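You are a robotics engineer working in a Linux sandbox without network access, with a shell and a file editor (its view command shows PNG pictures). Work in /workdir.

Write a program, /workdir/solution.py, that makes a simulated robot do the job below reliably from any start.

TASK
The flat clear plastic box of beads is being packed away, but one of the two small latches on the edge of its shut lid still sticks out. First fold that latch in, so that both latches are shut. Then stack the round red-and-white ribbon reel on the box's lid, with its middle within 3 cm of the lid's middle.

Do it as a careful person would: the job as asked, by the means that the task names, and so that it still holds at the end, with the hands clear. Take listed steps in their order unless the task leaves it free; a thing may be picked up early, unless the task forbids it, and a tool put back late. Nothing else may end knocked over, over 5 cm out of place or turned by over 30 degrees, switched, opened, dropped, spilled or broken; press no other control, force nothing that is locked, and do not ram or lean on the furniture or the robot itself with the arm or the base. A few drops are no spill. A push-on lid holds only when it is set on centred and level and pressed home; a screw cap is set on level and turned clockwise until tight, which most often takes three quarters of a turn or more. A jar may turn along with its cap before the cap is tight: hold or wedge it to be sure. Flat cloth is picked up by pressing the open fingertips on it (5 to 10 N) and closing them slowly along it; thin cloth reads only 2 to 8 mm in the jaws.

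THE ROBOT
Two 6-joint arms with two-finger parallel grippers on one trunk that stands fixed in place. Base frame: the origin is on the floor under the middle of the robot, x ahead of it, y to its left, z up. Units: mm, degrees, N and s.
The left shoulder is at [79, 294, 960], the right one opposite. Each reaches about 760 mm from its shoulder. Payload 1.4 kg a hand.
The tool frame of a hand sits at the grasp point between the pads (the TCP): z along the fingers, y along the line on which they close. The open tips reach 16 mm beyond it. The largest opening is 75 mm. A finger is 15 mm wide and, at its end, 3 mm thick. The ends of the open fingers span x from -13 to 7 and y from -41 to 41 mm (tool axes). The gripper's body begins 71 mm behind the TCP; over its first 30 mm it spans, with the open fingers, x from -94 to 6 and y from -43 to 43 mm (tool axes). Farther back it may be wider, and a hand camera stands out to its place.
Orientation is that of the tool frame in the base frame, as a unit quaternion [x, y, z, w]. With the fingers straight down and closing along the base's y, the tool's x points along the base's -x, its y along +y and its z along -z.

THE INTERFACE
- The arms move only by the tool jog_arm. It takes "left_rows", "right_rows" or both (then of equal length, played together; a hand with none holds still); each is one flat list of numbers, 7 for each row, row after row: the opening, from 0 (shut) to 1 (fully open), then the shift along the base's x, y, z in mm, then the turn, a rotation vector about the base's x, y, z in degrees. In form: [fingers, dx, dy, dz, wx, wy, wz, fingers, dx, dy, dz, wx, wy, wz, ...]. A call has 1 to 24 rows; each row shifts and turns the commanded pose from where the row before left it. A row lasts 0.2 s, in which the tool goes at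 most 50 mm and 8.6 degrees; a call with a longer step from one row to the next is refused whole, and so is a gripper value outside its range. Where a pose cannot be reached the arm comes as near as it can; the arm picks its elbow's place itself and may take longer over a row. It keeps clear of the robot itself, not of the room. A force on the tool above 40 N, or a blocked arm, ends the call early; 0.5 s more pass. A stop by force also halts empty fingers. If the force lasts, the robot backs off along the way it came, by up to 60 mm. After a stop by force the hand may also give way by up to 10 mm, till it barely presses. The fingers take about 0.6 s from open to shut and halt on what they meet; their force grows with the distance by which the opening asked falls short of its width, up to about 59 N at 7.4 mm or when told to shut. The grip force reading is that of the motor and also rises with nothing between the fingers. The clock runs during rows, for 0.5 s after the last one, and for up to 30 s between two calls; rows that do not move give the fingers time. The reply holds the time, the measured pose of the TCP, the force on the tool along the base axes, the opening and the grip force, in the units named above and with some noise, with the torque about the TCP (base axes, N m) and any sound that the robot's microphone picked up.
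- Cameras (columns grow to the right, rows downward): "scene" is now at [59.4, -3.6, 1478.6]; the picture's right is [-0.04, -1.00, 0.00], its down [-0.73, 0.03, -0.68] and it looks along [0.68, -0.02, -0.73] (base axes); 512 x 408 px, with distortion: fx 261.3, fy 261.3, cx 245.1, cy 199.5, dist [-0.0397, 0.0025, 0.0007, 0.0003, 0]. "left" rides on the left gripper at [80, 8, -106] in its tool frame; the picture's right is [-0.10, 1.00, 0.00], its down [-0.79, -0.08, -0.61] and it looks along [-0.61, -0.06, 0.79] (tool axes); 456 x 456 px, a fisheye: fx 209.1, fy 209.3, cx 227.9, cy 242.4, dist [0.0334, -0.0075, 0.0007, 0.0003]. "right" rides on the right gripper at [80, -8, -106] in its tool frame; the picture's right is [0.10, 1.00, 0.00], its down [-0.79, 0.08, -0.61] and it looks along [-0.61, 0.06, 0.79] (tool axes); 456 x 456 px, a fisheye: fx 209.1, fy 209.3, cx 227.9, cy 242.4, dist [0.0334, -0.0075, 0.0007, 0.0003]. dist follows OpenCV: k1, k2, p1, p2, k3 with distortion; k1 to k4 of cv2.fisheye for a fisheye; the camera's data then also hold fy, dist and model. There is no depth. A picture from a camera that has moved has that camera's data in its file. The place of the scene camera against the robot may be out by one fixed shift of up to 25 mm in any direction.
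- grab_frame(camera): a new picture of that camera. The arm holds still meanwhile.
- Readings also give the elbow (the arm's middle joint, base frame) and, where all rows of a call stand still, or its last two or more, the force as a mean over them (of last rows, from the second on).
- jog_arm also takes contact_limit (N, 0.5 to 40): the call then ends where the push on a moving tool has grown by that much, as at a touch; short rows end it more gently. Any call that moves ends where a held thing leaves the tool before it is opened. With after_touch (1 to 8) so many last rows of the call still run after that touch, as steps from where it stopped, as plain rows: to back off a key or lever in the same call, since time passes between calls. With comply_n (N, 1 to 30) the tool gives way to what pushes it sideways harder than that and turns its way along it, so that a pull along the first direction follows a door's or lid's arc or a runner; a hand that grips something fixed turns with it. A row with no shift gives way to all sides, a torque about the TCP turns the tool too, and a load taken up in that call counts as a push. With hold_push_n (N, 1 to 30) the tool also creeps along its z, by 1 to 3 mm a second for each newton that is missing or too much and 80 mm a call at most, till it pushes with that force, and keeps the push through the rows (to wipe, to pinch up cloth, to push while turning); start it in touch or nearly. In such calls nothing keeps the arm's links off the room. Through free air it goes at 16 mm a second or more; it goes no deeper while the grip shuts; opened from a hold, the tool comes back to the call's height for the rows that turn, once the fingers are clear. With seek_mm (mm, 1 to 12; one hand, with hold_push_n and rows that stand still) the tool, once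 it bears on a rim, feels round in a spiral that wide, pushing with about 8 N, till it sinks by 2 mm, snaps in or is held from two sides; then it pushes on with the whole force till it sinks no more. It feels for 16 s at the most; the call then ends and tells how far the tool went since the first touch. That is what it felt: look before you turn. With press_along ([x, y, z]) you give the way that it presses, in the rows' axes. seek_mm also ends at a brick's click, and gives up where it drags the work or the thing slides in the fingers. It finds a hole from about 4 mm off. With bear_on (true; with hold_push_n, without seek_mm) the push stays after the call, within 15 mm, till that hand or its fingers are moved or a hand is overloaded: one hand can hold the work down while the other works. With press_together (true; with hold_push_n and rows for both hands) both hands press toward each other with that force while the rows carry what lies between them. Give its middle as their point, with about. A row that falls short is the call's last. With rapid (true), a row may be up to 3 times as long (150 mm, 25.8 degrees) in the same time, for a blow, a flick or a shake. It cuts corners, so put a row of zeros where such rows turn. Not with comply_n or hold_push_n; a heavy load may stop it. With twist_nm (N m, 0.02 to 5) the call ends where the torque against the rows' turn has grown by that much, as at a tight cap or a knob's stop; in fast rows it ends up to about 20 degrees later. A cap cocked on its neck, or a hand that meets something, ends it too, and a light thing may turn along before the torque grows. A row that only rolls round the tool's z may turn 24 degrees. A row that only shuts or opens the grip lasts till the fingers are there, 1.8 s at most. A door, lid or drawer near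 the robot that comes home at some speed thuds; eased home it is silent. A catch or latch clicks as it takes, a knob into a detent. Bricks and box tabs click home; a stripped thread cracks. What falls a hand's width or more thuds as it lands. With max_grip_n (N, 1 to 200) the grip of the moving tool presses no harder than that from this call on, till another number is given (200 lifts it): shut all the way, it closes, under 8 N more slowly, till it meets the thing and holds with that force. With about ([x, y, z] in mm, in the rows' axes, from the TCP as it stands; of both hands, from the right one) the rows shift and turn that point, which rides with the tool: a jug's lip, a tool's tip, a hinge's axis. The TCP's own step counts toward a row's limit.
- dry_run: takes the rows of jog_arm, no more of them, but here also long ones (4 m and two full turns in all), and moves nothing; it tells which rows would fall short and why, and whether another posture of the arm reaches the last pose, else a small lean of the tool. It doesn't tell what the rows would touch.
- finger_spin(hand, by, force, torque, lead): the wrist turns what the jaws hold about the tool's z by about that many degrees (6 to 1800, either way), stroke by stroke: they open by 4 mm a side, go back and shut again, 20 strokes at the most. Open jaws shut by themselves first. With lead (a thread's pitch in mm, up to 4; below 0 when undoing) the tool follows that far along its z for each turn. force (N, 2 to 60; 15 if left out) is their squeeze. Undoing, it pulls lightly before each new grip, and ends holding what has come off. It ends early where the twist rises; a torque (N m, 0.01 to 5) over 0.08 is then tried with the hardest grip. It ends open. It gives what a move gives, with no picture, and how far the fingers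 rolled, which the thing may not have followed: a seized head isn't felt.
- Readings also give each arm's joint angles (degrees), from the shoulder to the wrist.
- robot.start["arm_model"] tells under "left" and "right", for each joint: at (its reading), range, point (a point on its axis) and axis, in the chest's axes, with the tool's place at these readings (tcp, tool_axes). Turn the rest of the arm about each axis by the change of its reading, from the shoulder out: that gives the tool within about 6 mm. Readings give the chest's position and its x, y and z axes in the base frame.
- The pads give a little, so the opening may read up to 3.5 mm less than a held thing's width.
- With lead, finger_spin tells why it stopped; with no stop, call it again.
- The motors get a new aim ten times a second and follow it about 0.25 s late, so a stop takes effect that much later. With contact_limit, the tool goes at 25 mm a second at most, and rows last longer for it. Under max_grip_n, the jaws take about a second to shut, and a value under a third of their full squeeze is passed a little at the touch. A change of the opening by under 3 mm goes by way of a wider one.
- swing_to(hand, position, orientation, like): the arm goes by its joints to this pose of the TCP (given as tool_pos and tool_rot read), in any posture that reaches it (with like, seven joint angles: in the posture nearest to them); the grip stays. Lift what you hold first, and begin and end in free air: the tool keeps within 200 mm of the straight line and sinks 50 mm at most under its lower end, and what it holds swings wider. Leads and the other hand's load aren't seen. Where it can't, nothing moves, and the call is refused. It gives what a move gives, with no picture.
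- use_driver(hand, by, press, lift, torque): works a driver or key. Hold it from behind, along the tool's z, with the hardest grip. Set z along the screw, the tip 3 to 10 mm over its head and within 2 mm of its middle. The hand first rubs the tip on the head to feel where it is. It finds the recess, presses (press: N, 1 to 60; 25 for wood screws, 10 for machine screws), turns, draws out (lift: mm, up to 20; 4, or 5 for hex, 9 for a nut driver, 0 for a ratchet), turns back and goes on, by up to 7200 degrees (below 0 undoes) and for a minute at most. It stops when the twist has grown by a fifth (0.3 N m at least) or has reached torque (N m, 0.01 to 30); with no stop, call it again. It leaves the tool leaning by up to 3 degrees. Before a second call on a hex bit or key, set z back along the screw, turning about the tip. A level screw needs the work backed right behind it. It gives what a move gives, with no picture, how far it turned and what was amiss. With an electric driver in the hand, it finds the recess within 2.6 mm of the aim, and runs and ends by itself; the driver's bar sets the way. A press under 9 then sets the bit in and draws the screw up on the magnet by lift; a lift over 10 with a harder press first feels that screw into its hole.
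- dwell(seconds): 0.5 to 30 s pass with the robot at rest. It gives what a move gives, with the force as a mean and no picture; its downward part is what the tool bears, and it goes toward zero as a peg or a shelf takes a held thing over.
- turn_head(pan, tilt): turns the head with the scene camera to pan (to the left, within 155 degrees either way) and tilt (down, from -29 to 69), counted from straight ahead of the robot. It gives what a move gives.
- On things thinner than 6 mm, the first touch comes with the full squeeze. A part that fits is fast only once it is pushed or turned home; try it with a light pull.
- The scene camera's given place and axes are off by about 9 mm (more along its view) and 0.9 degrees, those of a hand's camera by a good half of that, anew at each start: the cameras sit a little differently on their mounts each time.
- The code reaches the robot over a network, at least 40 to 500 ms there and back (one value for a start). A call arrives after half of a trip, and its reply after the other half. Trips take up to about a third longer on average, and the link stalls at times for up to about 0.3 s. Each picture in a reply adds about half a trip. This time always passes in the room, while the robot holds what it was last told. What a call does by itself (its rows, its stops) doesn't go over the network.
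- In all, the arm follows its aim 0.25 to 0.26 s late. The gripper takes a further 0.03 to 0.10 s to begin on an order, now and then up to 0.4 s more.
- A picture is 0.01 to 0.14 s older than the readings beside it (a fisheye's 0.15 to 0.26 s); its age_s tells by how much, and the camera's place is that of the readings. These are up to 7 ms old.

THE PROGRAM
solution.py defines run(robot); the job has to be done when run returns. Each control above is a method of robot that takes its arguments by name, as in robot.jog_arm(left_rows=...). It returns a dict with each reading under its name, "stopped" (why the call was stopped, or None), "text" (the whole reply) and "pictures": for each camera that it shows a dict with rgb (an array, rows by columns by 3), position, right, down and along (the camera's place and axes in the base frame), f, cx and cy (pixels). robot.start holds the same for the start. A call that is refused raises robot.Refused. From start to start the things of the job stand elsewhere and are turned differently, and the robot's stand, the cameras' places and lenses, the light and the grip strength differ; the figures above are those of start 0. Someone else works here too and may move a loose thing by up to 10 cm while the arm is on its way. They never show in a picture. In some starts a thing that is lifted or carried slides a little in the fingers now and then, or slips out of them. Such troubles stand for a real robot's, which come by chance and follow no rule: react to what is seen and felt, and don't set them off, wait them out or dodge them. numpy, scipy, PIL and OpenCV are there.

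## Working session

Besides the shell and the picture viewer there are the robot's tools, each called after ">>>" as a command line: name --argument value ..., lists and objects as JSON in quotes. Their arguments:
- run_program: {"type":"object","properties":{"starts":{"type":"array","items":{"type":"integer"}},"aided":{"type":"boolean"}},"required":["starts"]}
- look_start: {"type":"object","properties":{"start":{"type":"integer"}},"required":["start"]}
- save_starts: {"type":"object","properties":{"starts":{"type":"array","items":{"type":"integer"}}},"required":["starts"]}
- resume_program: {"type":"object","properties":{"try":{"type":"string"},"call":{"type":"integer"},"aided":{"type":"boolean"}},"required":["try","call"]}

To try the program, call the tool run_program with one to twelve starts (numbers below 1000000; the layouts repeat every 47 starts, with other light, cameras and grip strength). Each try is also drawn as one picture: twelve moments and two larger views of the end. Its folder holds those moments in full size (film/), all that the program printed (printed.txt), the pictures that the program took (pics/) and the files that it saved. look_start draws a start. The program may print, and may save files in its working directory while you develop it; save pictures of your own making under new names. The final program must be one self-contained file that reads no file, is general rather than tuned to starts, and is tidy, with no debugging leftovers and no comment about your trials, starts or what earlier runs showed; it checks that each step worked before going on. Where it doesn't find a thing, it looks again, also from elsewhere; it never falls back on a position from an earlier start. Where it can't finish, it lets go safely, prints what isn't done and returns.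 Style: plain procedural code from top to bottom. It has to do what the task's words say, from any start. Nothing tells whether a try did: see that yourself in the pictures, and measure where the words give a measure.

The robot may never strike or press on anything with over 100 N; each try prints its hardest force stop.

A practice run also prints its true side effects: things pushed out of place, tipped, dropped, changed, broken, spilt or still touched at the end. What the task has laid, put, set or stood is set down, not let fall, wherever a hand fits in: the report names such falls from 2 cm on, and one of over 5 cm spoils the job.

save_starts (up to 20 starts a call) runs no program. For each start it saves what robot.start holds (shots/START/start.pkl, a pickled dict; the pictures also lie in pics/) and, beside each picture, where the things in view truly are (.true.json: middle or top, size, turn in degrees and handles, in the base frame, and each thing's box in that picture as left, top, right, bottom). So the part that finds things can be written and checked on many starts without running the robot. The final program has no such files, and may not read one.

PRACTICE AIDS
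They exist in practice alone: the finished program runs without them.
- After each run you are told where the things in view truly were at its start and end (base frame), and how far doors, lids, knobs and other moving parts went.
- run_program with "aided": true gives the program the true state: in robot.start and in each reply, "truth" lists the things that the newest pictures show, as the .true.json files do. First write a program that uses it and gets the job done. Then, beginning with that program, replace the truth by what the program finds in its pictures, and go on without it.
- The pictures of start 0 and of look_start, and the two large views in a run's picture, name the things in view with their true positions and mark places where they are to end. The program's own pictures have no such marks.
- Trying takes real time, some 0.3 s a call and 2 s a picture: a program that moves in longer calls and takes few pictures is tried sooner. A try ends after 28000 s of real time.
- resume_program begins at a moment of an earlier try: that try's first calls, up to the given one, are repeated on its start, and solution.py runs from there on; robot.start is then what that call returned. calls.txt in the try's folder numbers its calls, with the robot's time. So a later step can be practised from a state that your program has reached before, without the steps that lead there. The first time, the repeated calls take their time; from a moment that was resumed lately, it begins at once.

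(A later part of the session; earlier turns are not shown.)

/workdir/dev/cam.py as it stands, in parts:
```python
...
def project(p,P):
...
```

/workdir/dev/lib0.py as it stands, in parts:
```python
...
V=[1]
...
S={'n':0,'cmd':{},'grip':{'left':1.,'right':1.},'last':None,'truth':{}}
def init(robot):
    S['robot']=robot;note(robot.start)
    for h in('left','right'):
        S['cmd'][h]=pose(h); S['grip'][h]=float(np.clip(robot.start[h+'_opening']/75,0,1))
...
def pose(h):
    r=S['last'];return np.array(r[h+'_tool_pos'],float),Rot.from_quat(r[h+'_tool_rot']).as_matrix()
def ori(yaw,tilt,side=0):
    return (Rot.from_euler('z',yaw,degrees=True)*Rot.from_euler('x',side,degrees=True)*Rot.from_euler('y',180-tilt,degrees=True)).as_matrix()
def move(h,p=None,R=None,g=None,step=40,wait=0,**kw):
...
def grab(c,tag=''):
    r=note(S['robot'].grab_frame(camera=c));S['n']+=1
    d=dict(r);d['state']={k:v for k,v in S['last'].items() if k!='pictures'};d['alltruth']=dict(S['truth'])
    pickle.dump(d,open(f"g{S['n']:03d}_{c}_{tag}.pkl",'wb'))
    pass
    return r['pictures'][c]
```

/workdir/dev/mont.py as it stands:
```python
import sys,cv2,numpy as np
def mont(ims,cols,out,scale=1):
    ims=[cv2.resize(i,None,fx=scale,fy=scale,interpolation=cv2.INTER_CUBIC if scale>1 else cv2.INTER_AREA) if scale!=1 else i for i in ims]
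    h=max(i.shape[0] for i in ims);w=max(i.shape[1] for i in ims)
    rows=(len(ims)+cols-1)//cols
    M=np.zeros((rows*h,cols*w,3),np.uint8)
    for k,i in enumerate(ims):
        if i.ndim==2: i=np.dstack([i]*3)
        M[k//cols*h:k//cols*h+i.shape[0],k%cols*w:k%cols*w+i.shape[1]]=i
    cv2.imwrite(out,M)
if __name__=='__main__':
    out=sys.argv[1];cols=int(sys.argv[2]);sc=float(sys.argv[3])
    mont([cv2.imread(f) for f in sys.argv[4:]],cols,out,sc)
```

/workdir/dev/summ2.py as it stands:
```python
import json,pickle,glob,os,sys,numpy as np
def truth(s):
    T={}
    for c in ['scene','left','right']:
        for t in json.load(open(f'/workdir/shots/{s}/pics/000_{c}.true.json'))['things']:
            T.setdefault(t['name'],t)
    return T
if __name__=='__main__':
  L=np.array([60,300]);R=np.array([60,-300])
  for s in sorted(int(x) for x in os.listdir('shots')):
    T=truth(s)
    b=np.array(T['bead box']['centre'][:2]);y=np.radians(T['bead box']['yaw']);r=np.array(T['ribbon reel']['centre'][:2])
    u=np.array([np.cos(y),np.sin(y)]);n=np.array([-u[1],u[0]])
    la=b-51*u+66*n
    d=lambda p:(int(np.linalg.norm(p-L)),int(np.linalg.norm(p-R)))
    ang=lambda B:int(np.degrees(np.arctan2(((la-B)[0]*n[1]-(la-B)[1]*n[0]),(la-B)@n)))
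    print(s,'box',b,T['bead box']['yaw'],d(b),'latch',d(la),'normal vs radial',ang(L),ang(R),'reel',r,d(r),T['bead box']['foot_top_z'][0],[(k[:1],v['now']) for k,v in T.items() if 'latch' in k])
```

>>> run_program --starts '[34]' --aided true

```text
start 34: the program ran to its end; ended at 33 s after 28 calls; force stops 0; side effects: none; picture: runs/009_start34/film.png
truly, at the start (base frame, mm): ribbon reel middle [658.0, -268.0, 758.0], turned -176.0 degrees; bead box middle [672.0, 117.0, 760.0], turned -131.0 degrees; bead box lid middle [671.0, 118.0, 772.0], turned to -0.0 degrees (shut 0.0, open 184.0); index card middle [730.0, 300.0, 751.0], turned -85.0 degrees
truly, at the end (base frame, mm): ribbon reel middle [658.0, -268.0, 758.0], turned -176.0 degrees; bead box middle [696.0, 109.0, 760.0], turned -130.0 degrees; bead box lid middle [696.0, 109.0, 772.0], turned to -0.0 degrees (shut 0.0, open 184.0); index card middle [730.0, 300.0, 751.0], turned -85.0 degrees; kitchen scale tare button middle [748.0, 449.0, 769.0], slid to -0.0 (shut 0.0, open 2.0); rubber stamp middle [880.0, 270.0, 789.0], turned -82.0 degrees
truly, parts that move: bead box lid turns from 0 (shut) to 184 (open) degrees: -0 at the start, -0 to -0 on the way, -0 at the end; felt flower turns from 0 (shut) to 55 (open) degrees: 0.2 at the start, 0.2 to 0.2 on the way, 0.2 at the end; felt flower turns from 0 (shut) to 55 (open) degrees: 0 at the start, 0 to 0 on the way, 0 at the end; felt flower turns from 0 (shut) to 55 (open) degrees: 0 at the start, 0 to 0 on the way, 0 at the end; left bead box latch turns from 0 (shut) to 70 (open) degrees: 70 at the start, 70 to 70 on the way, 70 at the end; glue pot switch turns from 12 (shut) to -12 (open) degrees: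 12 at the start, 12 to 12 on the way, 12 at the end; right bead box latch turns from 0 (shut) to 70 (open) degrees: -0 at the start, -0 to -0 on the way, -0 at the end; kitchen scale tare button slides from 0 (shut) to 2 (open) mm: -0 at the start, -0 to -0 on the way, -0 at the end
l 2.4 cmd [666.  118.8 858.9] err [-0.3  1.4  6.1] F [-14.4, 3.9, -0.4] open 0.1 40.0   | None [672.0, 117.0, 760.0] -131.0 [658.0, -268.0, 758.0]
l 3.4 cmd [666.  118.8 803.9] err [ 3.3  0.7 10.1] F [5.8, -2.2, 1.1] open 0.1 40.4   | None [672.0, 117.0, 760.0] -131.0 [658.0, -268.0, 758.0]
[(10.5, 1.1), (11.1, 2.1), (8.5, 1.1), (8.3, 1.3), (9.0, 1.8), (11.6, 1.7), (10.2, 3.1), (13.2, 2.3), (16.2, 2.6)]
tipz [675.57424691 115.97348942 777.19489915]
l 12.0 cmd [666.  118.8 756.9] err [12.3 -3.7 35. ] F [-7.1, 1.5, 5.6] open 0.1 40.1   | 70.0 [674.0, 116.0, 760.0] -131.0 
l 13.7 cmd [632.6 129.  756.9] err [28.2 -7.9 34.9] F [5.1, -2.4, 3.5] open 0.1 39.8   | 70.0 [675.0, 116.0, 760.0] -131.0 
l 15.2 cmd [599.1 139.1 756.9] err [28.  -9.3 34.6] F [7.3, -2.2, 1.7] open 0.1 40.1   | 70.0 [675.0, 116.0, 760.0] -131.0 
l 16.8 cmd [565.6 149.3 756.9] err [ 31.  -10.   34.2] F [6.0, -1.4, 2.5] open 0.1 40.4   | 70.0 [675.0, 116.0, 760.0] -131.0 
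l 18.4 cmd [532.2 159.4 756.9] err [18.  -5.7 11.9] F [5.9, -1.6, 0.2] open 0.1 39.9   | 70.0 [675.0, 116.0, 760.0] -131.0 
l 20.0 cmd [565.6 149.3 756.9] err [ 1.2 -0.6 11.8] F [-9.6, 1.7, 5.8] open 0.1 40.2   | 70.0 [675.0, 116.0, 760.0] -131.0 
l 21.6 cmd [599.1 139.1 756.9] err [-1.9  0.3 12.2] F [-7.7, 1.8, 4.7] open 0.1 39.8   | 70.0 [682.0, 114.0, 760.0] -131.0 
l 23.1 cmd [599.1 139.1 781.9] err [ -4.1   0.2 -11.1] F [0.7, 0.1, -3.5] open 0.1 39.7   | 70.0 [682.0, 114.0, 760.0] -131.0 
l 24.0 cmd [599.1 139.1 836.9] err [-2.1 -0.  -9.8] F [2.4, -0.3, -2.2] open 0.1 40.1   | 70.0 [682.0, 114.0, 760.0] -131.0 
l 25.0 cmd [599.1 139.1 781.9] err [ 5.5 -1.   8.2] F [-3.0, 0.5, 4.3] open 0.1 40.7   | 70.0 [682.0, 114.0, 760.0] -131.0 
l 27.8 cmd [599.1 139.1 781.9] err [17.5 -5.7  7.5] F [-7.6, 2.3, 9.0] open 0.1 40.7   | 70.0 [694.0, 110.0, 760.0] -131.0 
l 31.2 cmd [532.2 159.4 781.9] err [ 53.3 -15.2 -15.5] F [5.7, -2.1, 2.3] open 0.1 40.3   | 70.0 [696.0, 109.0, 760.0] -130.0 
l 32.4 cmd [532.2 159.4 781.9] err [ 53.2 -15.2 -15.6] F [6.4, -2.1, 3.0] open 0.1 40.0   | 70.0 [696.0, 109.0, 760.0] -130.0 
l 33.3 cmd [532.2 159.4 861.9] err [  1.7   0.8 -76.2] F [3.8, -1.7, -4.8] open 0.1 39.7   | 70.0 [696.0, 109.0, 760.0] -130.0
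```

```bash
cd /workdir; cat dev/lib0.py > solution.py; cat >> solution.py <<'E'
def run(robot):
    init(robot);V[0]=0
    move('right',[400,-90,900],ori(90,50))
    move('left',[420,60,880],ori(0,0),g=0,wait=2);grab('right');grab('left')
    move('left',[440,20,880],ori(45,0));grab('right')
    move('left',[400,20,880],ori(80,0));grab('right')
    move('left',[420,100,880],ori(-45,0));grab('right')
    move('left',[420,120,880],ori(-90,0));grab('right')
    move('left',[460,60,880],ori(0,50));grab('right')
    move('left',g=1,wait=3);grab('left')
E
```

```text
(no output)
```

>>> run_program --starts '[11]' --aided true

```text
start 11: the program ran to its end; ended at 28 s after 16 calls; force stops 0; side effects: none; picture: runs/010_start11/film.png
truly, at the start (base frame, mm): ribbon reel middle [479.0, -106.0, 758.0], turned -179.0 degrees; bead box middle [667.0, 161.0, 760.0], turned 144.0 degrees; bead box lid middle [667.0, 161.0, 772.0], turned to -0.0 degrees (shut 0.0, open 184.0); index card middle [680.0, 350.0, 751.0], turned -85.0 degrees
truly, at the end (base frame, mm): left bead box latch middle [667.0, 75.0, 772.0], turned to 70.0 degrees (shut 0.0, open 70.0); ribbon reel middle [479.0, -106.0, 758.0], turned -179.0 degrees; bead box middle [667.0, 161.0, 760.0], turned 144.0 degrees; right bead box latch middle [587.0, 136.0, 767.0], turned to -0.0 degrees (shut 0.0, open 70.0); bead box lid middle [667.0, 161.0, 772.0], turned to -0.0 degrees (shut 0.0, open 184.0); elastic cord hank middle [705.0, 82.0, 755.0], turned 169.0 degrees; index card middle [680.0, 350.0, 751.0], turned -85.0 degrees; tailor's chalk middle [661.0, -368.0, 753.0], turned -70.0 degrees; felt offcut middle [771.0, -236.0, 758.0], its own corners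 [[756.0, -204.0, 757.0], [754.0, -266.0, 757.0], [793.0, -268.0, 758.0], [789.0, -208.0, 758.0]], 100% lying open; felt offcut middle [779.0, -222.0, 754.0], its own corners [[740.0, -188.0, 753.0], [738.0, -288.0, 753.0], [812.0, -290.0, 755.0], [811.0, -148.0, 755.0]], 100% lying open; felt offcut middle [790.0, -223.0, 753.0], its own corners [[721.0, -139.0, 751.0], [746.0, -314.0, 751.0], [863.0, -298.0, 754.0], [824.0, -127.0, 753.0]], 100% lying open; felt offcut middle [785.0, -243.0, 756.0], its own corners [[758.0, -210.0, 756.0], [762.0, -282.0, 755.0], [812.0, -280.0, 757.0], [800.0, -207.0, 757.0]], 100% lying open; sheer ribbon middle [855.0, -114.0, 760.0], its own corners [[783.0, -110.0, 750.0], [782.0, -117.0, 750.0], [925.0, -119.0, 762.0], [907.0, -110.0, 764.0]], 100% lying open
truly, parts that move: bead box lid turns from 0 (shut) to 184 (open) degrees: -0 at the start, -0 to -0 on the way, -0 at the end; left bead box latch turns from 0 (shut) to 70 (open) degrees: 70 at the start, 70 to 70 on the way, 70 at the end; right bead box latch turns from 0 (shut) to 70 (open) degrees: -0 at the start, -0 to -0 on the way, -0 at the end
```

```bash
cd /workdir; cat > dev/t2.py <<'E'
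import sys;sys.path.insert(0,'dev')
from cam import *
from mont import mont
import glob
ims=[]
for f,ax in (('001',0),('006',1),('007',0)):
    d=pickle.load(open(glob.glob(f'runs/010_start11/g{f}*')[0],'rb'));p=d['pictures']['right'];s=d['state']
    R=Rot.from_quat(s['left_tool_rot']).as_matrix();t=np.array(s['left_tool_pos'])
    a,z=np.meshgrid(np.arange(-125,125,.4),np.arange(-220,40,.4))
    P=t+a[...,None]*R[:,ax]+z[...,None]*R[:,2]+(R[:,0]*-44 if ax else 0)
    uv=project(p,P).astype(np.float32);im=cv2.remap(p['rgb'][...,::-1].copy(),uv[...,0],uv[...,1],cv2.INTER_CUBIC)
    im=(255*(im/255.)**.6).astype(np.uint8)
    for v in range(-120,125,20): cv2.line(im,(int((v+125)/.4),0),(int((v+125)/.4),650),(0,200,0) if v else (0,0,255),1)
    for v in range(-220,40,20): cv2.line(im,(0,int((v+220)/.4)),(650,int((v+220)/.4)),(0,200,0) if v else (0,0,255),1)
    ims.append(im)
mont(ims,3,'pics/a.png')
E
python3 dev/t2.py
```

```text
(no output)
```

View /workdir/pics/a.png

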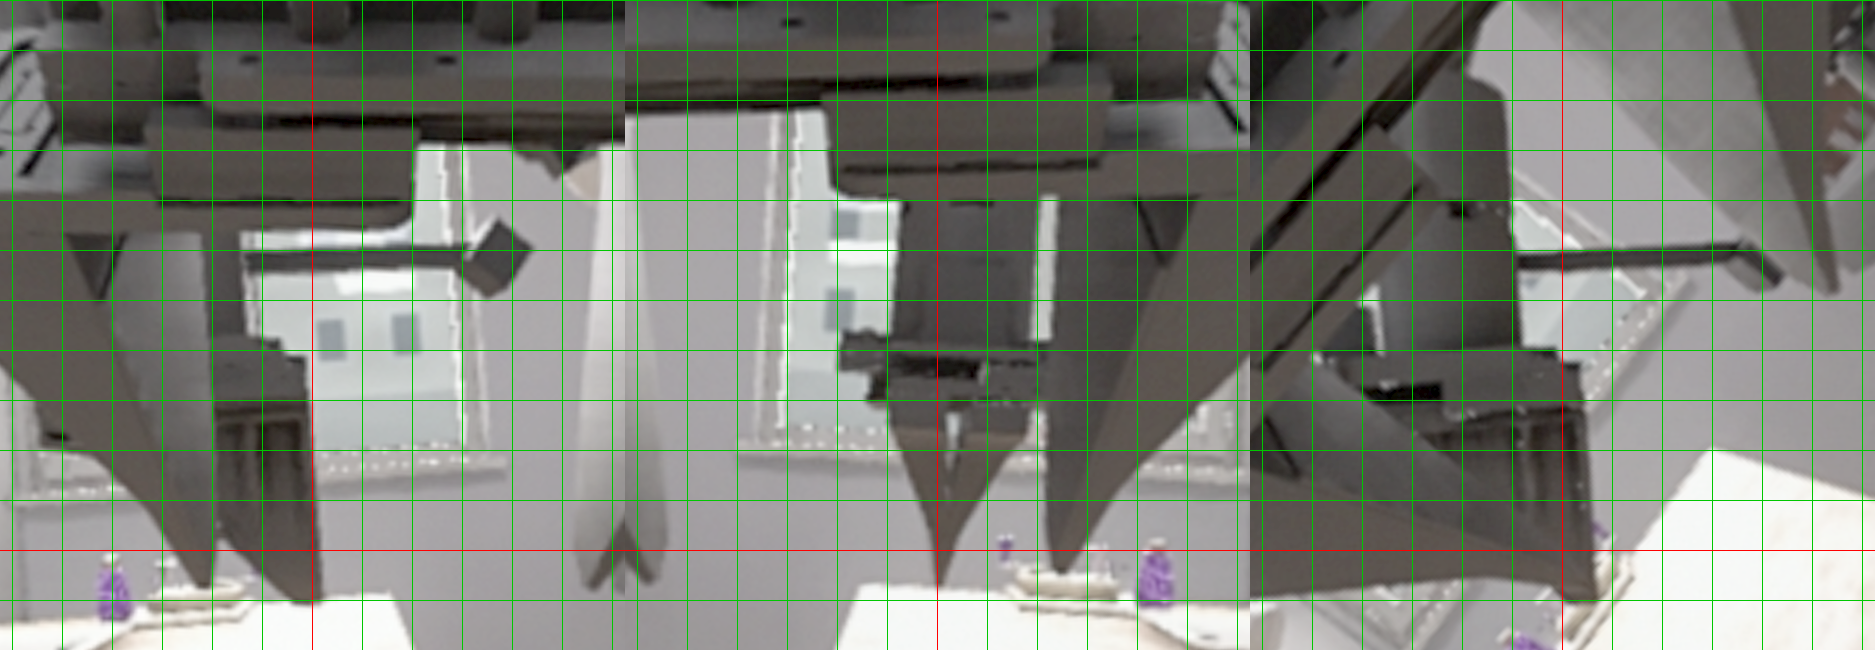

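```bash
cd /workdir; cat > dev/t3.py <<'E'
import sys;sys.path.insert(0,'dev')
from summ2 import truth
import numpy as np
from scipy.spatial.transform import Rotation as Rot
UP=np.array([0,0,1.])
BASE={'left':np.array([60,300,960.]),'right':np.array([60,-300,960.])}
def posture(h,p,R):
    w=p-R@np.array([44,0,166.3])-BASE[h]
    az=np.arctan2(w[...,1],w[...,0]);out=np.stack([np.cos(az),np.sin(az),0*az],-1);side=np.cross(UP,out)
    z=R[...,2];pitch=np.arctan2((z*out).sum(-1),-z[...,2]);lean=np.arcsin((z*side).sum(-1))
    x0=-np.cos(pitch)[...,None]*out-np.sin(pitch)[...,None]*UP
    roll=np.arctan2((np.cross(x0,R[...,0])*z).sum(-1),(x0*R[...,0]).sum(-1))
    r=np.hypot(w[...,0],w[...,1])-20-74*np.sin(pitch);hh=w[...,2]+74*np.cos(pitch);d=np.hypot(r,hh)
    fore=np.arctan2(hh,r)-np.arccos(np.clip((d*d+252.2**2-264**2)/(2*d*252.2),-1,1))
    j4=np.degrees(fore-pitch)+76.3
    return d,np.degrees(pitch),np.degrees(lean),np.degrees(roll),j4
g=np.array([(a,t,r) for t in range(0,66,5) for a in range(-180,180,6) for r in range(-180,180,10)])
RS=Rot.from_euler('ZYZ',np.c_[g[:,0],180-g[:,1],g[:,2]],degrees=True).as_matrix()
E=np.array([[0,.36,-1],[0,-.36,-1],[-.96,.3,-1],[-.96,-.3,-1]])
BODY=np.array([[x,y,-60] for x in(-94,6) for y in(-43,43)])
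for s in range(47):
    T=truth(s);b=np.array(T['bead box']['centre']);y=np.radians(T['bead box']['yaw'])
    u=np.array([np.cos(y),np.sin(y),0]);n=np.array([-u[1],u[0],0]);la=b-51*u+64*n;la[2]=762
    e=RS@E.T;alpha=np.degrees(np.arctan2(-np.einsum('i,kij->kj',n,e),e[:,2])).max(1)
    tip=RS@[1.5,0,16];cam=(RS@[86,0,-116]-tip);body=(RS@BODY.T)[:,2].min(1)-tip[:,2]
    res=[]
    for pull in range(0,200,10):
      for h in BASE:
        ok=(alpha<8)&(cam[:,2]>50)&(body>25)
        for off in(10*n+25*UP,0*n):
            d,pi,le,ro,j4=posture(h,la-pull*n+off-tip,RS)
            ok&=(d<506)&(abs(ro)<110)&(abs(j4)<82)&(abs(le)<78)
        if ok.any():
            c=g[:,1]+np.maximum(alpha+5,0)*2+np.maximum(-alpha-15,0)+np.maximum(d-480,0)*.5+1e6*~ok;k=c.argmin()
            res.append((h[0],'pull',pull,'tilt',int(g[k,1]),'al',int(alpha[k]),'d',int(d[k]),'roll',int(ro[k]),'face',(-n@RS[k]).round(1).tolist(),'camz',int(cam[k,2])))
      if res:break
    print(s,*[' '.join(map(str,r))+' |' for r in res])
E
python3 dev/t3.py
```

```text
0 l pull 0 tilt 15 al -6 d 467 roll 92 face [1.0, -0.0, 0.1] camz 138 | r pull 0 tilt 20 al -4 d 477 roll 108 face [0.7, 0.7, 0.3] camz 138 |
1 l pull 0 tilt 5 al -4 d 478 roll 107 face [1.0, -0.0, 0.1] camz 138 | r pull 0 tilt 25 al -5 d 457 roll -107 face [0.3, -0.9, 0.4] camz 137 |
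2 l pull 0 tilt 25 al -6 d 265 roll -109 face [0.4, -0.8, 0.4] camz 146 | r pull 0 tilt 10 al -5 d 481 roll -97 face [1.0, 0.1, 0.1] camz 139 |
3 r pull 0 tilt 5 al -4 d 470 roll 87 face [1.0, -0.0, 0.1] camz 138 |
4 l pull 0 tilt 20 al -6 d 432 roll -109 face [0.7, -0.6, 0.3] camz 149 | r pull 0 tilt 40 al 3 d 504 roll -97 face [1.0, 0.0, -0.0] camz 101 |
5 l pull 0 tilt 20 al -5 d 324 roll 109 face [0.7, 0.6, 0.3] camz 138 | r pull 0 tilt 30 al -8 d 481 roll -108 face [0.9, -0.4, 0.3] camz 121 |
6 r pull 0 tilt 35 al -5 d 488 roll 86 face [1.0, -0.1, 0.1] camz 116 |
7 l pull 0 tilt 20 al -4 d 480 roll 97 face [0.9, -0.3, 0.2] camz 146 | r pull 0 tilt 30 al -9 d 480 roll 107 face [0.8, 0.5, 0.4] camz 121 |
8 l pull 90 tilt 15 al 7 d 491 roll 7 face [1.0, 0.0, -0.1] camz 116 |
9 l pull 0 tilt 40 al -1 d 487 roll -53 face [1.0, -0.1, 0.0] camz 101 |
10 l pull 0 tilt 15 al -10 d 477 roll -108 face [1.0, -0.1, 0.2] camz 144 |
11 l pull 0 tilt 35 al -6 d 474 roll 100 face [1.0, -0.0, 0.1] camz 116 |
12 l pull 0 tilt 20 al -6 d 346 roll -109 face [0.7, -0.6, 0.3] camz 151 | r pull 0 tilt 10 al -4 d 488 roll -74 face [1.0, 0.0, 0.1] camz 137 |
13 l pull 0 tilt 25 al -9 d 485 roll -109 face [0.9, -0.3, 0.3] camz 131 |
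14 r pull 0 tilt 40 al -2 d 498 roll 77 face [1.0, 0.1, 0.1] camz 101 |
15 l pull 0 tilt 5 al -4 d 460 roll -91 face [1.0, -0.0, 0.1] camz 138 |
16 l pull 80 tilt 40 al 1 d 502 roll 79 face [1.0, -0.0, -0.0] camz 101 |
17 l pull 0 tilt 20 al -4 d 375 roll 107 face [0.6, 0.7, 0.3] camz 142 | r pull 0 tilt 15 al -6 d 479 roll -101 face [0.9, -0.3, 0.2] camz 141 |
18 l pull 0 tilt 15 al -4 d 451 roll 109 face [0.8, 0.5, 0.3] camz 144 | r pull 0 tilt 15 al -2 d 475 roll -107 face [0.8, -0.5, 0.3] camz 141 |
19 l pull 0 tilt 10 al -5 d 391 roll -109 face [1.0, -0.2, 0.2] camz 144 | r pull 0 tilt 30 al -5 d 484 roll -54 face [1.0, 0.0, 0.1] camz 121 |
20 r pull 0 tilt 35 al -14 d 475 roll 105 face [-0.0, 0.8, 0.6] camz 116 |
21 l pull 0 tilt 30 al -5 d 473 roll 83 face [1.0, -0.0, 0.1] camz 121 |
22 l pull 0 tilt 20 al -4 d 278 roll 107 face [0.6, 0.7, 0.3] camz 142 | r pull 0 tilt 5 al -4 d 472 roll -104 face [1.0, 0.0, 0.1] camz 138 |
23 l pull 0 tilt 5 al -4 d 468 roll -54 face [1.0, 0.0, 0.1] camz 138 |
24 l pull 0 tilt 20 al -3 d 359 roll 106 face [0.5, 0.8, 0.3] camz 138 | r pull 0 tilt 15 al -6 d 488 roll -108 face [1.0, -0.1, 0.2] camz 138 |
25 l pull 60 tilt 40 al 5 d 489 roll 21 face [1.0, 0.1, -0.1] camz 91 |
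26 l pull 0 tilt 20 al -5 d 475 roll 94 face [1.0, -0.1, 0.1] camz 133 | r pull 0 tilt 35 al -14 d 481 roll -108 face [-0.1, -0.8, 0.6] camz 116 |
27 r pull 0 tilt 35 al -4 d 488 roll 104 face [1.0, -0.1, 0.1] camz 116 |
28 r pull 0 tilt 40 al -5 d 483 roll 101 face [1.0, 0.2, 0.2] camz 101 |
29 l pull 30 tilt 40 al 5 d 494 roll 18 face [1.0, 0.1, -0.1] camz 91 |
30 l pull 50 tilt 40 al 6 d 495 roll 42 face [1.0, 0.1, -0.1] camz 91 |
31 l pull 0 tilt 5 al -3 d 391 roll 109 face [1.0, 0.1, 0.1] camz 138 | r pull 0 tilt 20 al -4 d 446 roll -108 face [0.6, -0.7, 0.3] camz 142 |
32 l pull 20 tilt 40 al 6 d 496 roll 65 face [1.0, -0.1, -0.0] camz 101 |
33 l pull 0 tilt 30 al -9 d 489 roll 109 face [0.0, 0.9, 0.5] camz 121 | r pull 0 tilt 30 al -8 d 478 roll -103 face [1.0, 0.1, 0.1] camz 128 |
34 l pull 180 tilt 40 al 6 d 487 roll 25 face [1.0, 0.1, -0.1] camz 91 |
35 l pull 0 tilt 30 al -4 d 487 roll -73 face [1.0, 0.2, 0.1] camz 128 |
36 l pull 0 tilt 25 al -12 d 488 roll -108 face [1.0, 0.1, 0.2] camz 137 |
37 l pull 0 tilt 5 al -4 d 453 roll 109 face [1.0, -0.0, 0.1] camz 138 | r pull 0 tilt 20 al -2 d 403 roll -109 face [0.5, -0.8, 0.3] camz 142 |
38 l pull 40 tilt 40 al 6 d 495 roll -50 face [1.0, 0.1, -0.0] camz 101 |
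39 l pull 90 tilt 35 al 5 d 493 roll 15 face [1.0, 0.1, -0.1] camz 99 |
40 l pull 0 tilt 35 al -6 d 482 roll 91 face [1.0, -0.0, 0.1] camz 116 | r pull 0 tilt 30 al -6 d 479 roll 107 face [0.7, 0.6, 0.3] camz 114 |
41 l pull 0 tilt 5 al -4 d 356 roll -71 face [1.0, -0.0, 0.1] camz 138 |
42 l pull 0 tilt 15 al -6 d 477 roll 107 face [0.9, 0.3, 0.2] camz 141 | r pull 0 tilt 30 al -10 d 487 roll -108 face [0.5, -0.7, 0.5] camz 121 |
43 l pull 140 tilt 40 al 5 d 491 roll -25 face [1.0, -0.1, -0.0] camz 91 |
44 l pull 0 tilt 20 al -7 d 477 roll -105 face [0.9, 0.3, 0.2] camz 146 |
45 l pull 0 tilt 40 al 5 d 484 roll -33 face [1.0, -0.1, -0.1] camz 91 |
46 l pull 0 tilt 40 al -15 d 482 roll 102 face [0.7, 0.6, 0.5] camz 101 | r pull 0 tilt 40 al -13 d 499 roll 100 face [-0.2, 0.8, 0.6] camz 101 |
```

```bash
cd /workdir; cat dev/lib0.py > solution.py; cat >> solution.py <<'E'
def run(robot):
    init(robot)
    T=S['truth']
    def box():
        b=np.array(T['bead box']['centre']);y=np.radians(T['bead box']['yaw']);b[2]=773
        u=np.array([np.cos(y),np.sin(y),0]);return b,u,np.cross(UP,u)
    b,u,n=box()
    R=ori(-12,42)@Rot.from_euler('z',60,degrees=True).as_matrix();tip=R@[6,0,16]
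    c=b+10*u+66*n
    move('left',b+[0,0,70]-tip,R,g=0)
    move('left',c+22*n+[0,0,25]-tip,R,g=0)
    move('left',c+22*n+[0,0,-21]-tip,step=10);grab('left')
    for i in (1,2,3,4): move('left',c+(22-30*i)*n+[0,0,-19]-tip,step=8)
    grab('left')
    move('left',c+(22-110)*n+[0,0,40]-tip)
    b,u,n=box()
    c=b-76*u+66*n
    move('left',c+22*n+[0,0,35]-tip,R,g=0)
    move('left',c+22*n+[0,0,-21]-tip,step=10);grab('left')
    for i in (1,2,3,4,5): move('left',c+(22-20*i)*n+[0,0,-19]-tip,step=8)
    grab('left')
    move('left',c+(22-90)*n+[0,0,60]-tip)
E
```

```text
(no output)
```

>>> run_program --starts '[34]' --aided true

```text
start 34: the program ran to its end; ended at 22 s after 20 calls; force stops 0; side effects: none; picture: runs/011_start34/film.png
truly, at the start (base frame, mm): ribbon reel middle [658.0, -268.0, 758.0], turned -176.0 degrees; bead box middle [672.0, 117.0, 760.0], turned -131.0 degrees; bead box lid middle [671.0, 118.0, 772.0], turned to -0.0 degrees (shut 0.0, open 184.0); index card middle [730.0, 300.0, 751.0], turned -85.0 degrees
truly, at the end (base frame, mm): ribbon reel middle [658.0, -268.0, 758.0], turned -176.0 degrees; bead box middle [662.0, 127.0, 760.0], turned -129.0 degrees; bead box lid middle [662.0, 127.0, 772.0], turned to -0.0 degrees (shut 0.0, open 184.0); index card middle [730.0, 300.0, 751.0], turned -85.0 degrees; rubber stamp middle [880.0, 270.0, 789.0], turned -82.0 degrees; kitchen scale middle [830.0, 510.0, 759.0], turned -86.0 degrees; glue pot switch middle [994.0, 350.0, 770.0], turned to 12.0 degrees (shut 12.0, open -12.0); glue pot middle [1060.0, 350.0, 778.0], turned -90.0 degrees
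truly, parts that move: bead box lid turns from 0 (shut) to 184 (open) degrees: -0 at the start, -0 to -0 on the way, -0 at the end; felt flower turns from 0 (shut) to 55 (open) degrees: 0.2 at the start, 0.2 to 0.2 on the way, 0.2 at the end; felt flower turns from 0 (shut) to 55 (open) degrees: 0 at the start, 0 to 0 on the way, 0 at the end; felt flower turns from 0 (shut) to 55 (open) degrees: 0 at the start, 0 to 0 on the way, 0 at the end; left bead box latch turns from 0 (shut) to 70 (open) degrees: 70 at the start, 70 to 70 on the way, 70 at the end; right bead box latch turns from 0 (shut) to 70 (open) degrees: -0 at the start, -0 to -0 on the way, -0 at the end; glue pot switch turns from 12 (shut) to -12 (open) degrees: 12 at the start, 12 to 12 on the way, 12 at the end; felt flower turns from 0 (shut) to 55 (open) degrees: 0.1 at the start, 0.1 to 0.1 on the way, 0.1 at the end
l 2.8 cmd [662.6 113.7 856.9] err [-4.5  0.5  3.4] F [-9.6, 3.5, 0.7] open 0.1 40.0   | None [672.0, 117.0, 760.0] -131.0 
l 3.8 cmd [722.5  48.4 811.9] err [-26.8  35.   30.8] F [-5.0, 2.9, 1.4] open 0.1 40.4  ['left hand out of reach, approached as far as the arm can:row 2 (row 2: the arm is stretched; short by 18.0 mm and 0.0 degrees)'] | None [672.0, 117.0, 760.0] -131.0 
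l 5.3 cmd [722.5  48.4 765.9] err [-28.5  34.2  26.4] F [-2.5, 0.8, 0.6] open 0.1 40.3   | None [672.0, 117.0, 760.0] -131.0 
l 6.8 cmd [699.8  68.1 767.9] err [-26.2  27.4  25.1] F [9.1, -5.0, -2.7] open 0.1 39.6   | 70.0 [671.0, 118.0, 760.0] -131.0 
l 8.2 cmd [677.2  87.8 767.9] err [-27.1  26.6  24.5] F [7.2, -4.1, -2.0] open 0.1 39.9   | 70.0 [669.0, 119.0, 760.0] -131.0 
l 9.6 cmd [654.6 107.4 767.9] err [-26.8  25.9  24.6] F [9.3, -4.0, -2.4] open 0.1 40.0   | 70.0 [668.0, 120.0, 760.0] -131.0 
l 11.0 cmd [631.9 127.1 767.9] err [-27.3  26.3  24.1] F [5.6, -3.3, -2.6] open 0.1 40.0   | 70.0 [667.0, 121.0, 760.0] -132.0 
l 12.1 cmd [639.5 120.6 826.9] err [-35.5  32.8  14.7] F [0.7, -0.2, -2.8] open 0.1 40.0   | 70.0 [667.0, 121.0, 760.0] -132.0 
l 13.4 cmd [773.9 115.3 821.9] err [-57.   31.4  36.8] F [-6.4, 0.6, 1.7] open 0.1 40.7  ['left hand out of reach, approached as far as the arm can:row 4 (row 4: the arm is stretched; short by 27.0 mm and 0.0 degrees)'] | 70.0 [667.0, 121.0, 760.0] -132.0 
l 15.3 cmd [773.9 115.3 765.9] err [-57.6  31.9  32.9] F [-6.0, 2.5, 2.5] open 0.1 40.2   | 70.0 [667.0, 121.0, 760.0] -132.0 
l 16.6 cmd [759.  128.7 767.9] err [-56.   28.1  25.4] F [10.8, -3.3, -2.0] open 0.1 39.9   | 70.0 [666.0, 122.0, 760.0] -131.0 
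l 17.8 cmd [744.2 142.  767.9] err [-55.9  28.6  25. ] F [8.8, -3.6, -1.1] open 0.1 40.5   | 70.0 [665.0, 123.0, 760.0] -131.0 
l 19.0 cmd [729.3 155.4 767.9] err [-53.6  27.3  24.9] F [8.3, -3.6, -1.7] open 0.1 39.7   | 70.0 [664.0, 124.0, 760.0] -130.0 
l 20.1 cmd [714.4 168.8 767.9] err [-53.9  28.4  24.6] F [6.4, -2.7, -0.9] open 0.1 40.1   | 70.0 [663.0, 126.0, 760.0] -129.0 
l 21.3 cmd [699.6 182.2 767.9] err [-54.   28.1  24.5] F [6.6, -1.8, -0.4] open 0.1 39.9   | 70.0 [662.0, 127.0, 760.0] -129.0 
l 22.5 cmd [707.  175.5 846.9] err [-59.3  32.   13.7] F [-1.4, 0.2, -3.1] open 0.1 40.4   | 70.0 [662.0, 127.0, 760.0] -129.0
```

```bash
cd /workdir; cat dev/lib0.py > solution.py; sed -n '6,17p' dev/t3.py | grep -v '^g=' >> solution.py; cat >> solution.py <<'E'
def run(robot):
    init(robot)
    T=S['truth']
    def box():
        b=np.array(T['bead box']['centre']);y=np.radians(T['bead box']['yaw']);b[2]=773
        u=np.array([np.cos(y),np.sin(y),0]);return b,u,np.cross(UP,u)
    for t,ro in((45,0),(10,0),(40,90)):
        R=ori(0,t)@Rot.from_euler('z',ro,degrees=True).as_matrix();p0,R0=S['cmd']['left']
        for x in range(560,800,2):
            p=np.array([x,300,780.]);d=posture('left',p,R)
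            if d[0]<495:continue
            r=robot.dry_run(left_rows=[1,*(p-p0),*np.degrees(Rot.from_matrix(R@R0.T).as_rotvec())])
            if 'short' in r['text']: print(t,ro,x,np.round(d,1),r['text']);break
    b,u,n=box()
    R=ori(-15,45);tip=R@[6,0,16]
    c=b-76*u+66*n
    move('left',b+[0,0,70]-tip,R,g=0);print(np.round(posture('left',*pose('left')),1),S['last']['left_joint angles'])
    move('left',c+18*n+[0,0,25]-tip,R,g=0)
    move('left',c+18*n+[0,0,-21]-tip,step=10);grab('left')
    for i in (1,2,3,4,5): move('left',c+(18-20*i)*n+[0,0,-19]-tip,step=8)
    grab('left')
    move('left',c+(18-90)*n+[0,0,60]-tip)
    b,u,n=box()
    R=ori(-20,30)@Rot.from_euler('z',80,degrees=True).as_matrix();tip=R@[2,0,16]
    c=b+66*n
    move('left',c+22*n+[0,0,45]-tip,R,g=0);print(np.round(posture('left',*pose('left')),1),S['last']['left_joint angles'])
    move('left',c+22*n+[0,0,-21]-tip,step=10);grab('left')
    for i in (1,2,3,4): move('left',c+(22-20*i)*n+[0,0,-19]-tip,step=8)
    grab('left')
    move('left',c+(22-70)*n+[0,0,60]-tip)
E
```

```text
(no output)
```

>>> run_program --starts '[8]' --aided true

```text
start 8: the program ran to its end; ended at 47 s after 59 calls; force stops 0; side effects: bead box was pushed out of place; picture: runs/012_start8/film.png
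truly, at the start (base frame, mm): ribbon reel middle [673.0, -75.0, 758.0], turned -105.0 degrees; bead box middle [572.0, 190.0, 760.0], turned -108.0 degrees; bead box lid middle [572.0, 190.0, 772.0], turned to -0.0 degrees (shut 0.0, open 184.0)
truly, at the end (base frame, mm): left bead box latch middle [525.0, 242.0, 772.0], turned to 70.0 degrees (shut 0.0, open 70.0); ribbon reel middle [673.0, -75.0, 758.0], turned -105.0 degrees; bead box middle [453.0, 196.0, 760.0], turned -93.0 degrees; bead box lid middle [452.0, 196.0, 772.0], turned to -0.0 degrees (shut 0.0, open 184.0); elastic cord hank middle [499.0, 271.0, 755.0], turned -69.0 degrees; index card middle [730.0, 350.0, 751.0], turned -85.0 degrees; rubber stamp middle [880.0, 320.0, 789.0], turned -82.0 degrees
truly, parts that move: bead box lid turns from 0 (shut) to 184 (open) degrees: -0 at the start, -0 to -0 on the way, -0 at the end; left bead box latch turns from 0 (shut) to 70 (open) degrees: 70 at the start, 70 to 70 on the way, 70 at the end; right bead box latch turns from 0 (shut) to 70 (open) degrees: -0 at the start, -0 to -0 on the way, -0 at the end; kitchen scale tare button slides from 0 (shut) to 2 (open) mm: -0 at the start, -0 to -0 on the way, -0 at the end; glue pot switch turns from 12 (shut) to -12 (open) degrees: 12 at the start, 12 to 12 on the way, 12 at the end; felt flower turns from 0 (shut) to 55 (open) degrees: 0.2 at the start, 0.2 to 0.2 on the way, 0.2 at the end
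sture reaches the last pose from here; it does with the tool turned by [10.0, -11.0, 2.0] degrees about the base axes)
40 90 752 [519.3  39.9   2.8  86.7  36.8] left hand would fall short: row 1 (row 1: the arm is stretched; short by 5.0 mm and 1.0 degrees; no clear posture reaches the last pose from here; it does with the tool turned by [0.0, -30.0, 0.0] degrees about the base axes)
l 18.5 cmd [565.2 191.8 858.6] err [-2.5  2.6  1.7] F [-7.9, 2.7, 1.5] open 0.0 34.3   | None [572.0, 190.0, 760.0] -108.0 
[370.   44.7  -1.9   2.2   2. ] [11.4, 31.1, 0.0, 102.2, 2.0, 88.0, -2.2]
l 20.2 cmd [668.5 238.2 813.6] err [-0.5 -0.9  6.1] F [-10.2, 0.5, 0.6] open 0.0 34.5   | None [572.0, 190.0, 760.0] -108.0 
l 22.1 cmd [668.5 238.2 767.6] err [0.9 0.1 8.3] F [-1.1, 0.2, 2.4] open 0.0 34.4   | None [572.0, 190.0, 760.0] -108.0 
l 24.2 cmd [649.5 244.3 769.6] err [ 8.8 -1.2  5.1] F [3.1, 0.4, -0.7] open 0.0 34.1   | 70.0 [568.0, 191.0, 760.0] -106.0 
l 25.8 cmd [630.5 250.5 769.6] err [10.  -0.3  5.6] F [6.4, -1.0, -1.5] open 0.0 34.1   | 70.0 [555.0, 192.0, 760.0] -101.0 
l 27.4 cmd [611.5 256.7 769.6] err [11.2 -1.   6.1] F [8.3, -1.2, -1.6] open 0.0 34.5   | 70.0 [542.0, 192.0, 760.0] -96.0 
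l 28.9 cmd [592.5 262.9 769.6] err [11.7 -0.6  6.3] F [7.0, -1.1, -1.8] open 0.0 34.3   | 70.0 [530.0, 193.0, 760.0] -91.0 
l 30.4 cmd [573.4 269.1 769.6] err [11.  -0.4  6.3] F [5.6, -1.2, -0.6] open 0.0 34.0   | 70.0 [516.0, 194.0, 760.0] -86.0 
l 32.3 cmd [582.9 266.  848.6] err [-2.   1.4 -8.9] F [-1.8, -0.1, -3.0] open 0.0 34.5   | 70.0 [516.0, 194.0, 760.0] -86.0 
l 35.4 cmd [595.9 200.9 832. ] err [0.  1.7 3.6] F [-4.5, 1.5, 0.5] open 0.0 34.5   | 70.0 [516.0, 194.0, 760.0] -86.0 
[414.3  30.1  -3.4  85.1  20.7] [13.9, 42.2, 0.0, 87.1, 20.6, 86.6, -85.0]
l 37.7 cmd [595.9 200.9 766. ] err [3.7 0.2 6.9] F [-0.6, 0.3, 3.6] open 0.0 34.2   | 70.0 [516.0, 194.0, 760.0] -86.0 
l 39.7 cmd [575.9 199.5 768. ] err [7.6 0.7 1.8] F [7.2, -1.3, 0.4] open 0.0 34.2   | 70.0 [507.0, 194.0, 760.0] -87.0 
l 41.3 cmd [556.  198.1 768. ] err [8.3 0.1 2.6] F [7.9, -1.3, -1.7] open 0.0 33.7   | 70.0 [489.0, 194.0, 760.0] -89.0 
l 42.8 cmd [536.  196.7 768. ] err [7.8 0.1 3.3] F [6.0, -0.7, -2.0] open 0.0 34.1   | 70.0 [470.0, 195.0, 760.0] -91.0 
l 44.3 cmd [516.1 195.3 768. ] err [ 9.4 -0.8  3.6] F [7.6, -2.1, -3.3] open 0.0 34.6   | 70.0 [453.0, 196.0, 760.0] -93.0 
l 46.4 cmd [526. 196. 847.] err [-2.1  1.2 -4.2] F [-0.5, -0.5, -3.4] open 0.0 34.4   | 70.0 [453.0, 196.0, 760.0] -93.0
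```

```bash
cd /workdir; grep -a "^[14][05] " runs/012_start8/printed.txt | cut -c1-150; cat > dev/kin.py <<'E'
BASE={'left':np.array([60,300,960.]),'right':np.array([60,-300,960.])}
def joints(h,p,R):
    w=p-R@np.array([44,0,166.3])-BASE[h]
    az=np.arctan2(w[...,1],w[...,0]);out=np.stack([np.cos(az),np.sin(az),0*az],-1);side=np.cross(UP,out)
    z=R[...,2];pitch=np.arctan2((z*out).sum(-1),-z[...,2]);lean=np.arcsin((z*side).sum(-1))
    x0=-np.cos(pitch)[...,None]*out-np.sin(pitch)[...,None]*UP
    roll=np.arctan2((np.cross(x0,R[...,0])*z).sum(-1),(x0*R[...,0]).sum(-1))
    r=np.hypot(w[...,0],w[...,1])-20-74*np.sin(pitch);hh=w[...,2]+74*np.cos(pitch);d=np.hypot(r,hh)
    fore=np.arctan2(hh,r)-np.arccos(np.clip((d*d+252.2**2-264**2)/(2*d*252.2),-1,1))
    upper=np.arctan2(hh,r)+np.arccos(np.clip((d*d-252.2**2+264**2)/(2*d*264),-1,1))
    return np.degrees([az,upper,fore-upper,pitch-fore,lean,roll])
E
cat dev/lib0.py dev/kin.py > solution.py; cat >> solution.py <<'E'
def run(robot):
    init(robot);V[0]=0;rng=np.random.default_rng(0);log=[]
    for h,c,R in(('left',[700,150,860],ori(-12,42)@Rot.from_euler('z',80,degrees=True).as_matrix()),('right',[520,-150,840],ori(15,30))):
        move(h,c,R,g=0)
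        for i in range(30):
            move(h,c+rng.uniform(-12,12,3),Rot.from_rotvec(rng.normal(0,.02,3)).as_matrix()@R,step=(40,6)[i%2])
            log.append((h,joints(h,*S['cmd'][h]),joints(h,*pose(h))))
    pickle.dump(log,open('log.pkl','wb'))
E
```

```text
45 0 738 [519.6  45.    0.    0.   33.6] left hand would fall short: row 1 (row 1: the arm is stretched; short by 5.0 mm and 0.0 degrees; no clear pos
10 0 594 [519.6  10.    0.    0.   73.4] left hand would fall short: row 1 (row 1: the arm can't take that pose from this posture; short by 5.0 mm and
40 90 752 [519.3  39.9   2.8  86.7  36.8] left hand would fall short: row 1 (row 1: the arm is stretched; short by 5.0 mm and 1.0 degrees; no clear po
```

>>> run_program --starts '[8,23]' --aided true

```text
start 8: the program ran to its end; ended at 89 s after 62 calls; force stops 0; side effects: none; picture: runs/013_start8/film.png
truly, at the start (base frame, mm): ribbon reel middle [673.0, -75.0, 758.0], turned -105.0 degrees; bead box middle [572.0, 190.0, 760.0], turned -108.0 degrees; bead box lid middle [572.0, 190.0, 772.0], turned to -0.0 degrees (shut 0.0, open 184.0)
truly, at the end (base frame, mm): ribbon reel middle [673.0, -75.0, 758.0], turned -105.0 degrees; bead box middle [572.0, 190.0, 760.0], turned -108.0 degrees; bead box lid middle [572.0, 190.0, 772.0], turned to -0.0 degrees (shut 0.0, open 184.0); index card middle [730.0, 350.0, 751.0], turned -85.0 degrees; rubber stamp middle [880.0, 320.0, 789.0], turned -82.0 degrees; tailor's chalk middle [711.0, -368.0, 753.0], turned -70.0 degrees; felt offcut middle [821.0, -236.0, 758.0], its own corners [[806.0, -204.0, 757.0], [804.0, -266.0, 757.0], [843.0, -268.0, 758.0], [839.0, -208.0, 758.0]], 100% lying open; felt offcut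 middle [829.0, -222.0, 754.0], its own corners [[790.0, -188.0, 753.0], [788.0, -287.0, 753.0], [862.0, -290.0, 755.0], [861.0, -148.0, 755.0]], 100% lying open; felt offcut middle [835.0, -243.0, 756.0], its own corners [[808.0, -209.0, 756.0], [812.0, -282.0, 755.0], [862.0, -279.0, 757.0], [850.0, -207.0, 757.0]], 100% lying open; felt offcut middle [841.0, -223.0, 753.0], its own corners [[771.0, -138.0, 751.0], [796.0, -314.0, 751.0], [913.0, -298.0, 754.0], [874.0, -127.0, 753.0]], 100% lying open; sheer ribbon middle [926.0, -87.0, 763.0], its own corners [[881.0, -60.0, 764.0], [885.0, -89.0, 766.0], [976.0, -115.0, 762.0], [910.0, -64.0, 765.0]], 100% lying open; sheer ribbon middle [905.0, -114.0, 760.0], its own corners [[833.0, -110.0, 750.0], [832.0, -117.0, 750.0], [975.0, -119.0, 762.0], [957.0, -110.0, 764.0]], 100% lying open; felt flower middle [994.0, -21.0, 754.0], turned to 0.2 degrees (shut 0.0, open 55.0); felt offcut middle [877.0, -249.0, 756.0], its own corners [[866.0, -230.0, 757.0], [866.0, -272.0, 756.0], [893.0, -266.0, 756.0], [880.0, -229.0, 756.0]], 100% lying open; felt offcut middle [883.0, -219.0, 751.0], its own corners [[813.0, -134.0, 751.0], [851.0, -325.0, 751.0], [959.0, -304.0, 751.0], [913.0, -108.0, 751.0]], 100% lying open; felt flower middle [1029.0, -2.0, 755.0], turned to 0.0 degrees (shut 0.0, open 55.0)
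truly, parts that move: bead box lid turns from 0 (shut) to 184 (open) degrees: -0 at the start, -0 to -0 on the way, -0 at the end; felt flower turns from 0 (shut) to 55 (open) degrees: 0 at the start, 0 to 0 on the way, 0 at the end; felt flower turns from 0 (shut) to 55 (open) degrees: 0.1 at the start, 0.1 to 0.1 on the way, 0.1 at the end; felt flower turns from 0 (shut) to 55 (open) degrees: 0 at the start, 0 to 0 on the way, 0 at the end; felt flower turns from 0 (shut) to 55 (open) degrees: 0.2 at the start, 0.2 to 0.2 on the way, 0.2 at the end; felt flower turns from 0 (shut) to 55 (open) degrees: 0 at the start, 0 to 0 on the way, 0 at the end

start 23: the program ran to its end; ended at 68 s after 62 calls; force stops 0; side effects: none; picture: runs/013_start23/film.png
truly, at the start (base frame, mm): ribbon reel middle [532.0, -129.0, 758.0], turned -117.0 degrees; bead box middle [517.0, 177.0, 760.0], turned -34.0 degrees; bead box lid middle [517.0, 176.0, 772.0], turned to -0.0 degrees (shut 0.0, open 184.0)
truly, at the end (base frame, mm): left bead box latch middle [515.0, 263.0, 772.0], turned to 70.0 degrees (shut 0.0, open 70.0); ribbon reel middle [532.0, -129.0, 758.0], turned -117.0 degrees; bead box middle [517.0, 177.0, 760.0], turned -34.0 degrees; bead box lid middle [517.0, 176.0, 772.0], turned to -0.0 degrees (shut 0.0, open 184.0); index card middle [730.0, 350.0, 751.0], turned -85.0 degrees; rubber stamp middle [880.0, 320.0, 789.0], turned -82.0 degrees; tailor's chalk middle [711.0, -368.0, 753.0], turned -70.0 degrees; felt offcut middle [821.0, -236.0, 758.0], its own corners [[806.0, -204.0, 757.0], [804.0, -266.0, 757.0], [843.0, -268.0, 758.0], [839.0, -208.0, 758.0]], 100% lying open; felt offcut middle [829.0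, -222.0, 754.0], its own corners [[790.0, -188.0, 753.0], [788.0, -288.0, 753.0], [862.0, -290.0, 755.0], [861.0, -148.0, 755.0]], 100% lying open; felt offcut middle [840.0, -223.0, 753.0], its own corners [[771.0, -139.0, 751.0], [796.0, -314.0, 751.0], [913.0, -298.0, 754.0], [874.0, -127.0, 753.0]], 100% lying open; felt offcut middle [835.0, -243.0, 756.0], its own corners [[808.0, -210.0, 756.0], [812.0, -282.0, 755.0], [862.0, -280.0, 757.0], [850.0, -207.0, 757.0]], 100% lying open; sheer ribbon middle [926.0, -87.0, 762.0], its own corners [[881.0, -60.0, 763.0], [885.0, -89.0, 766.0], [976.0, -115.0, 762.0], [910.0, -64.0, 764.0]], 100% lying open; sheer ribbon middle [905.0, -114.0, 760.0], its own corners [[833.0, -110.0, 750.0], [832.0, -117.0, 750.0], [975.0, -119.0, 762.0], [957.0, -110.0, 764.0]], 100% lying open; felt flower middle [994.0, -21.0, 754.0], turned to 0.2 degrees (shut 0.0, open 55.0); felt offcut middle [876.0, -249.0, 756.0], its own corners [[866.0, -230.0, 757.0], [866.0, -272.0, 756.0], [893.0, -266.0, 756.0], [880.0, -229.0, 756.0]], 100% lying open; felt offcut middle [883.0, -219.0, 751.0], its own corners [[813.0, -134.0, 751.0], [851.0, -325.0, 751.0], [959.0, -304.0, 751.0], [913.0, -109.0, 751.0]], 100% lying open
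truly, parts that move: bead box lid turns from 0 (shut) to 184 (open) degrees: -0 at the start, -0 to -0 on the way, -0 at the end; felt flower turns from 0 (shut) to 55 (open) degrees: 0.2 at the start, 0.2 to 0.2 on the way, 0.2 at the end; felt flower turns from 0 (shut) to 55 (open) degrees: 0 at the start, 0 to 0 on the way, 0 at the end; felt flower turns from 0 (shut) to 55 (open) degrees: 0 at the start, 0 to 0 on the way, 0 at the end; left bead box latch turns from 0 (shut) to 70 (open) degrees: 70 at the start, 70 to 70 on the way, 70 at the end; felt flower turns from 0 (shut) to 55 (open) degrees: 0.2 at the start, 0.2 to 0.2 on the way, 0.2 at the end
```

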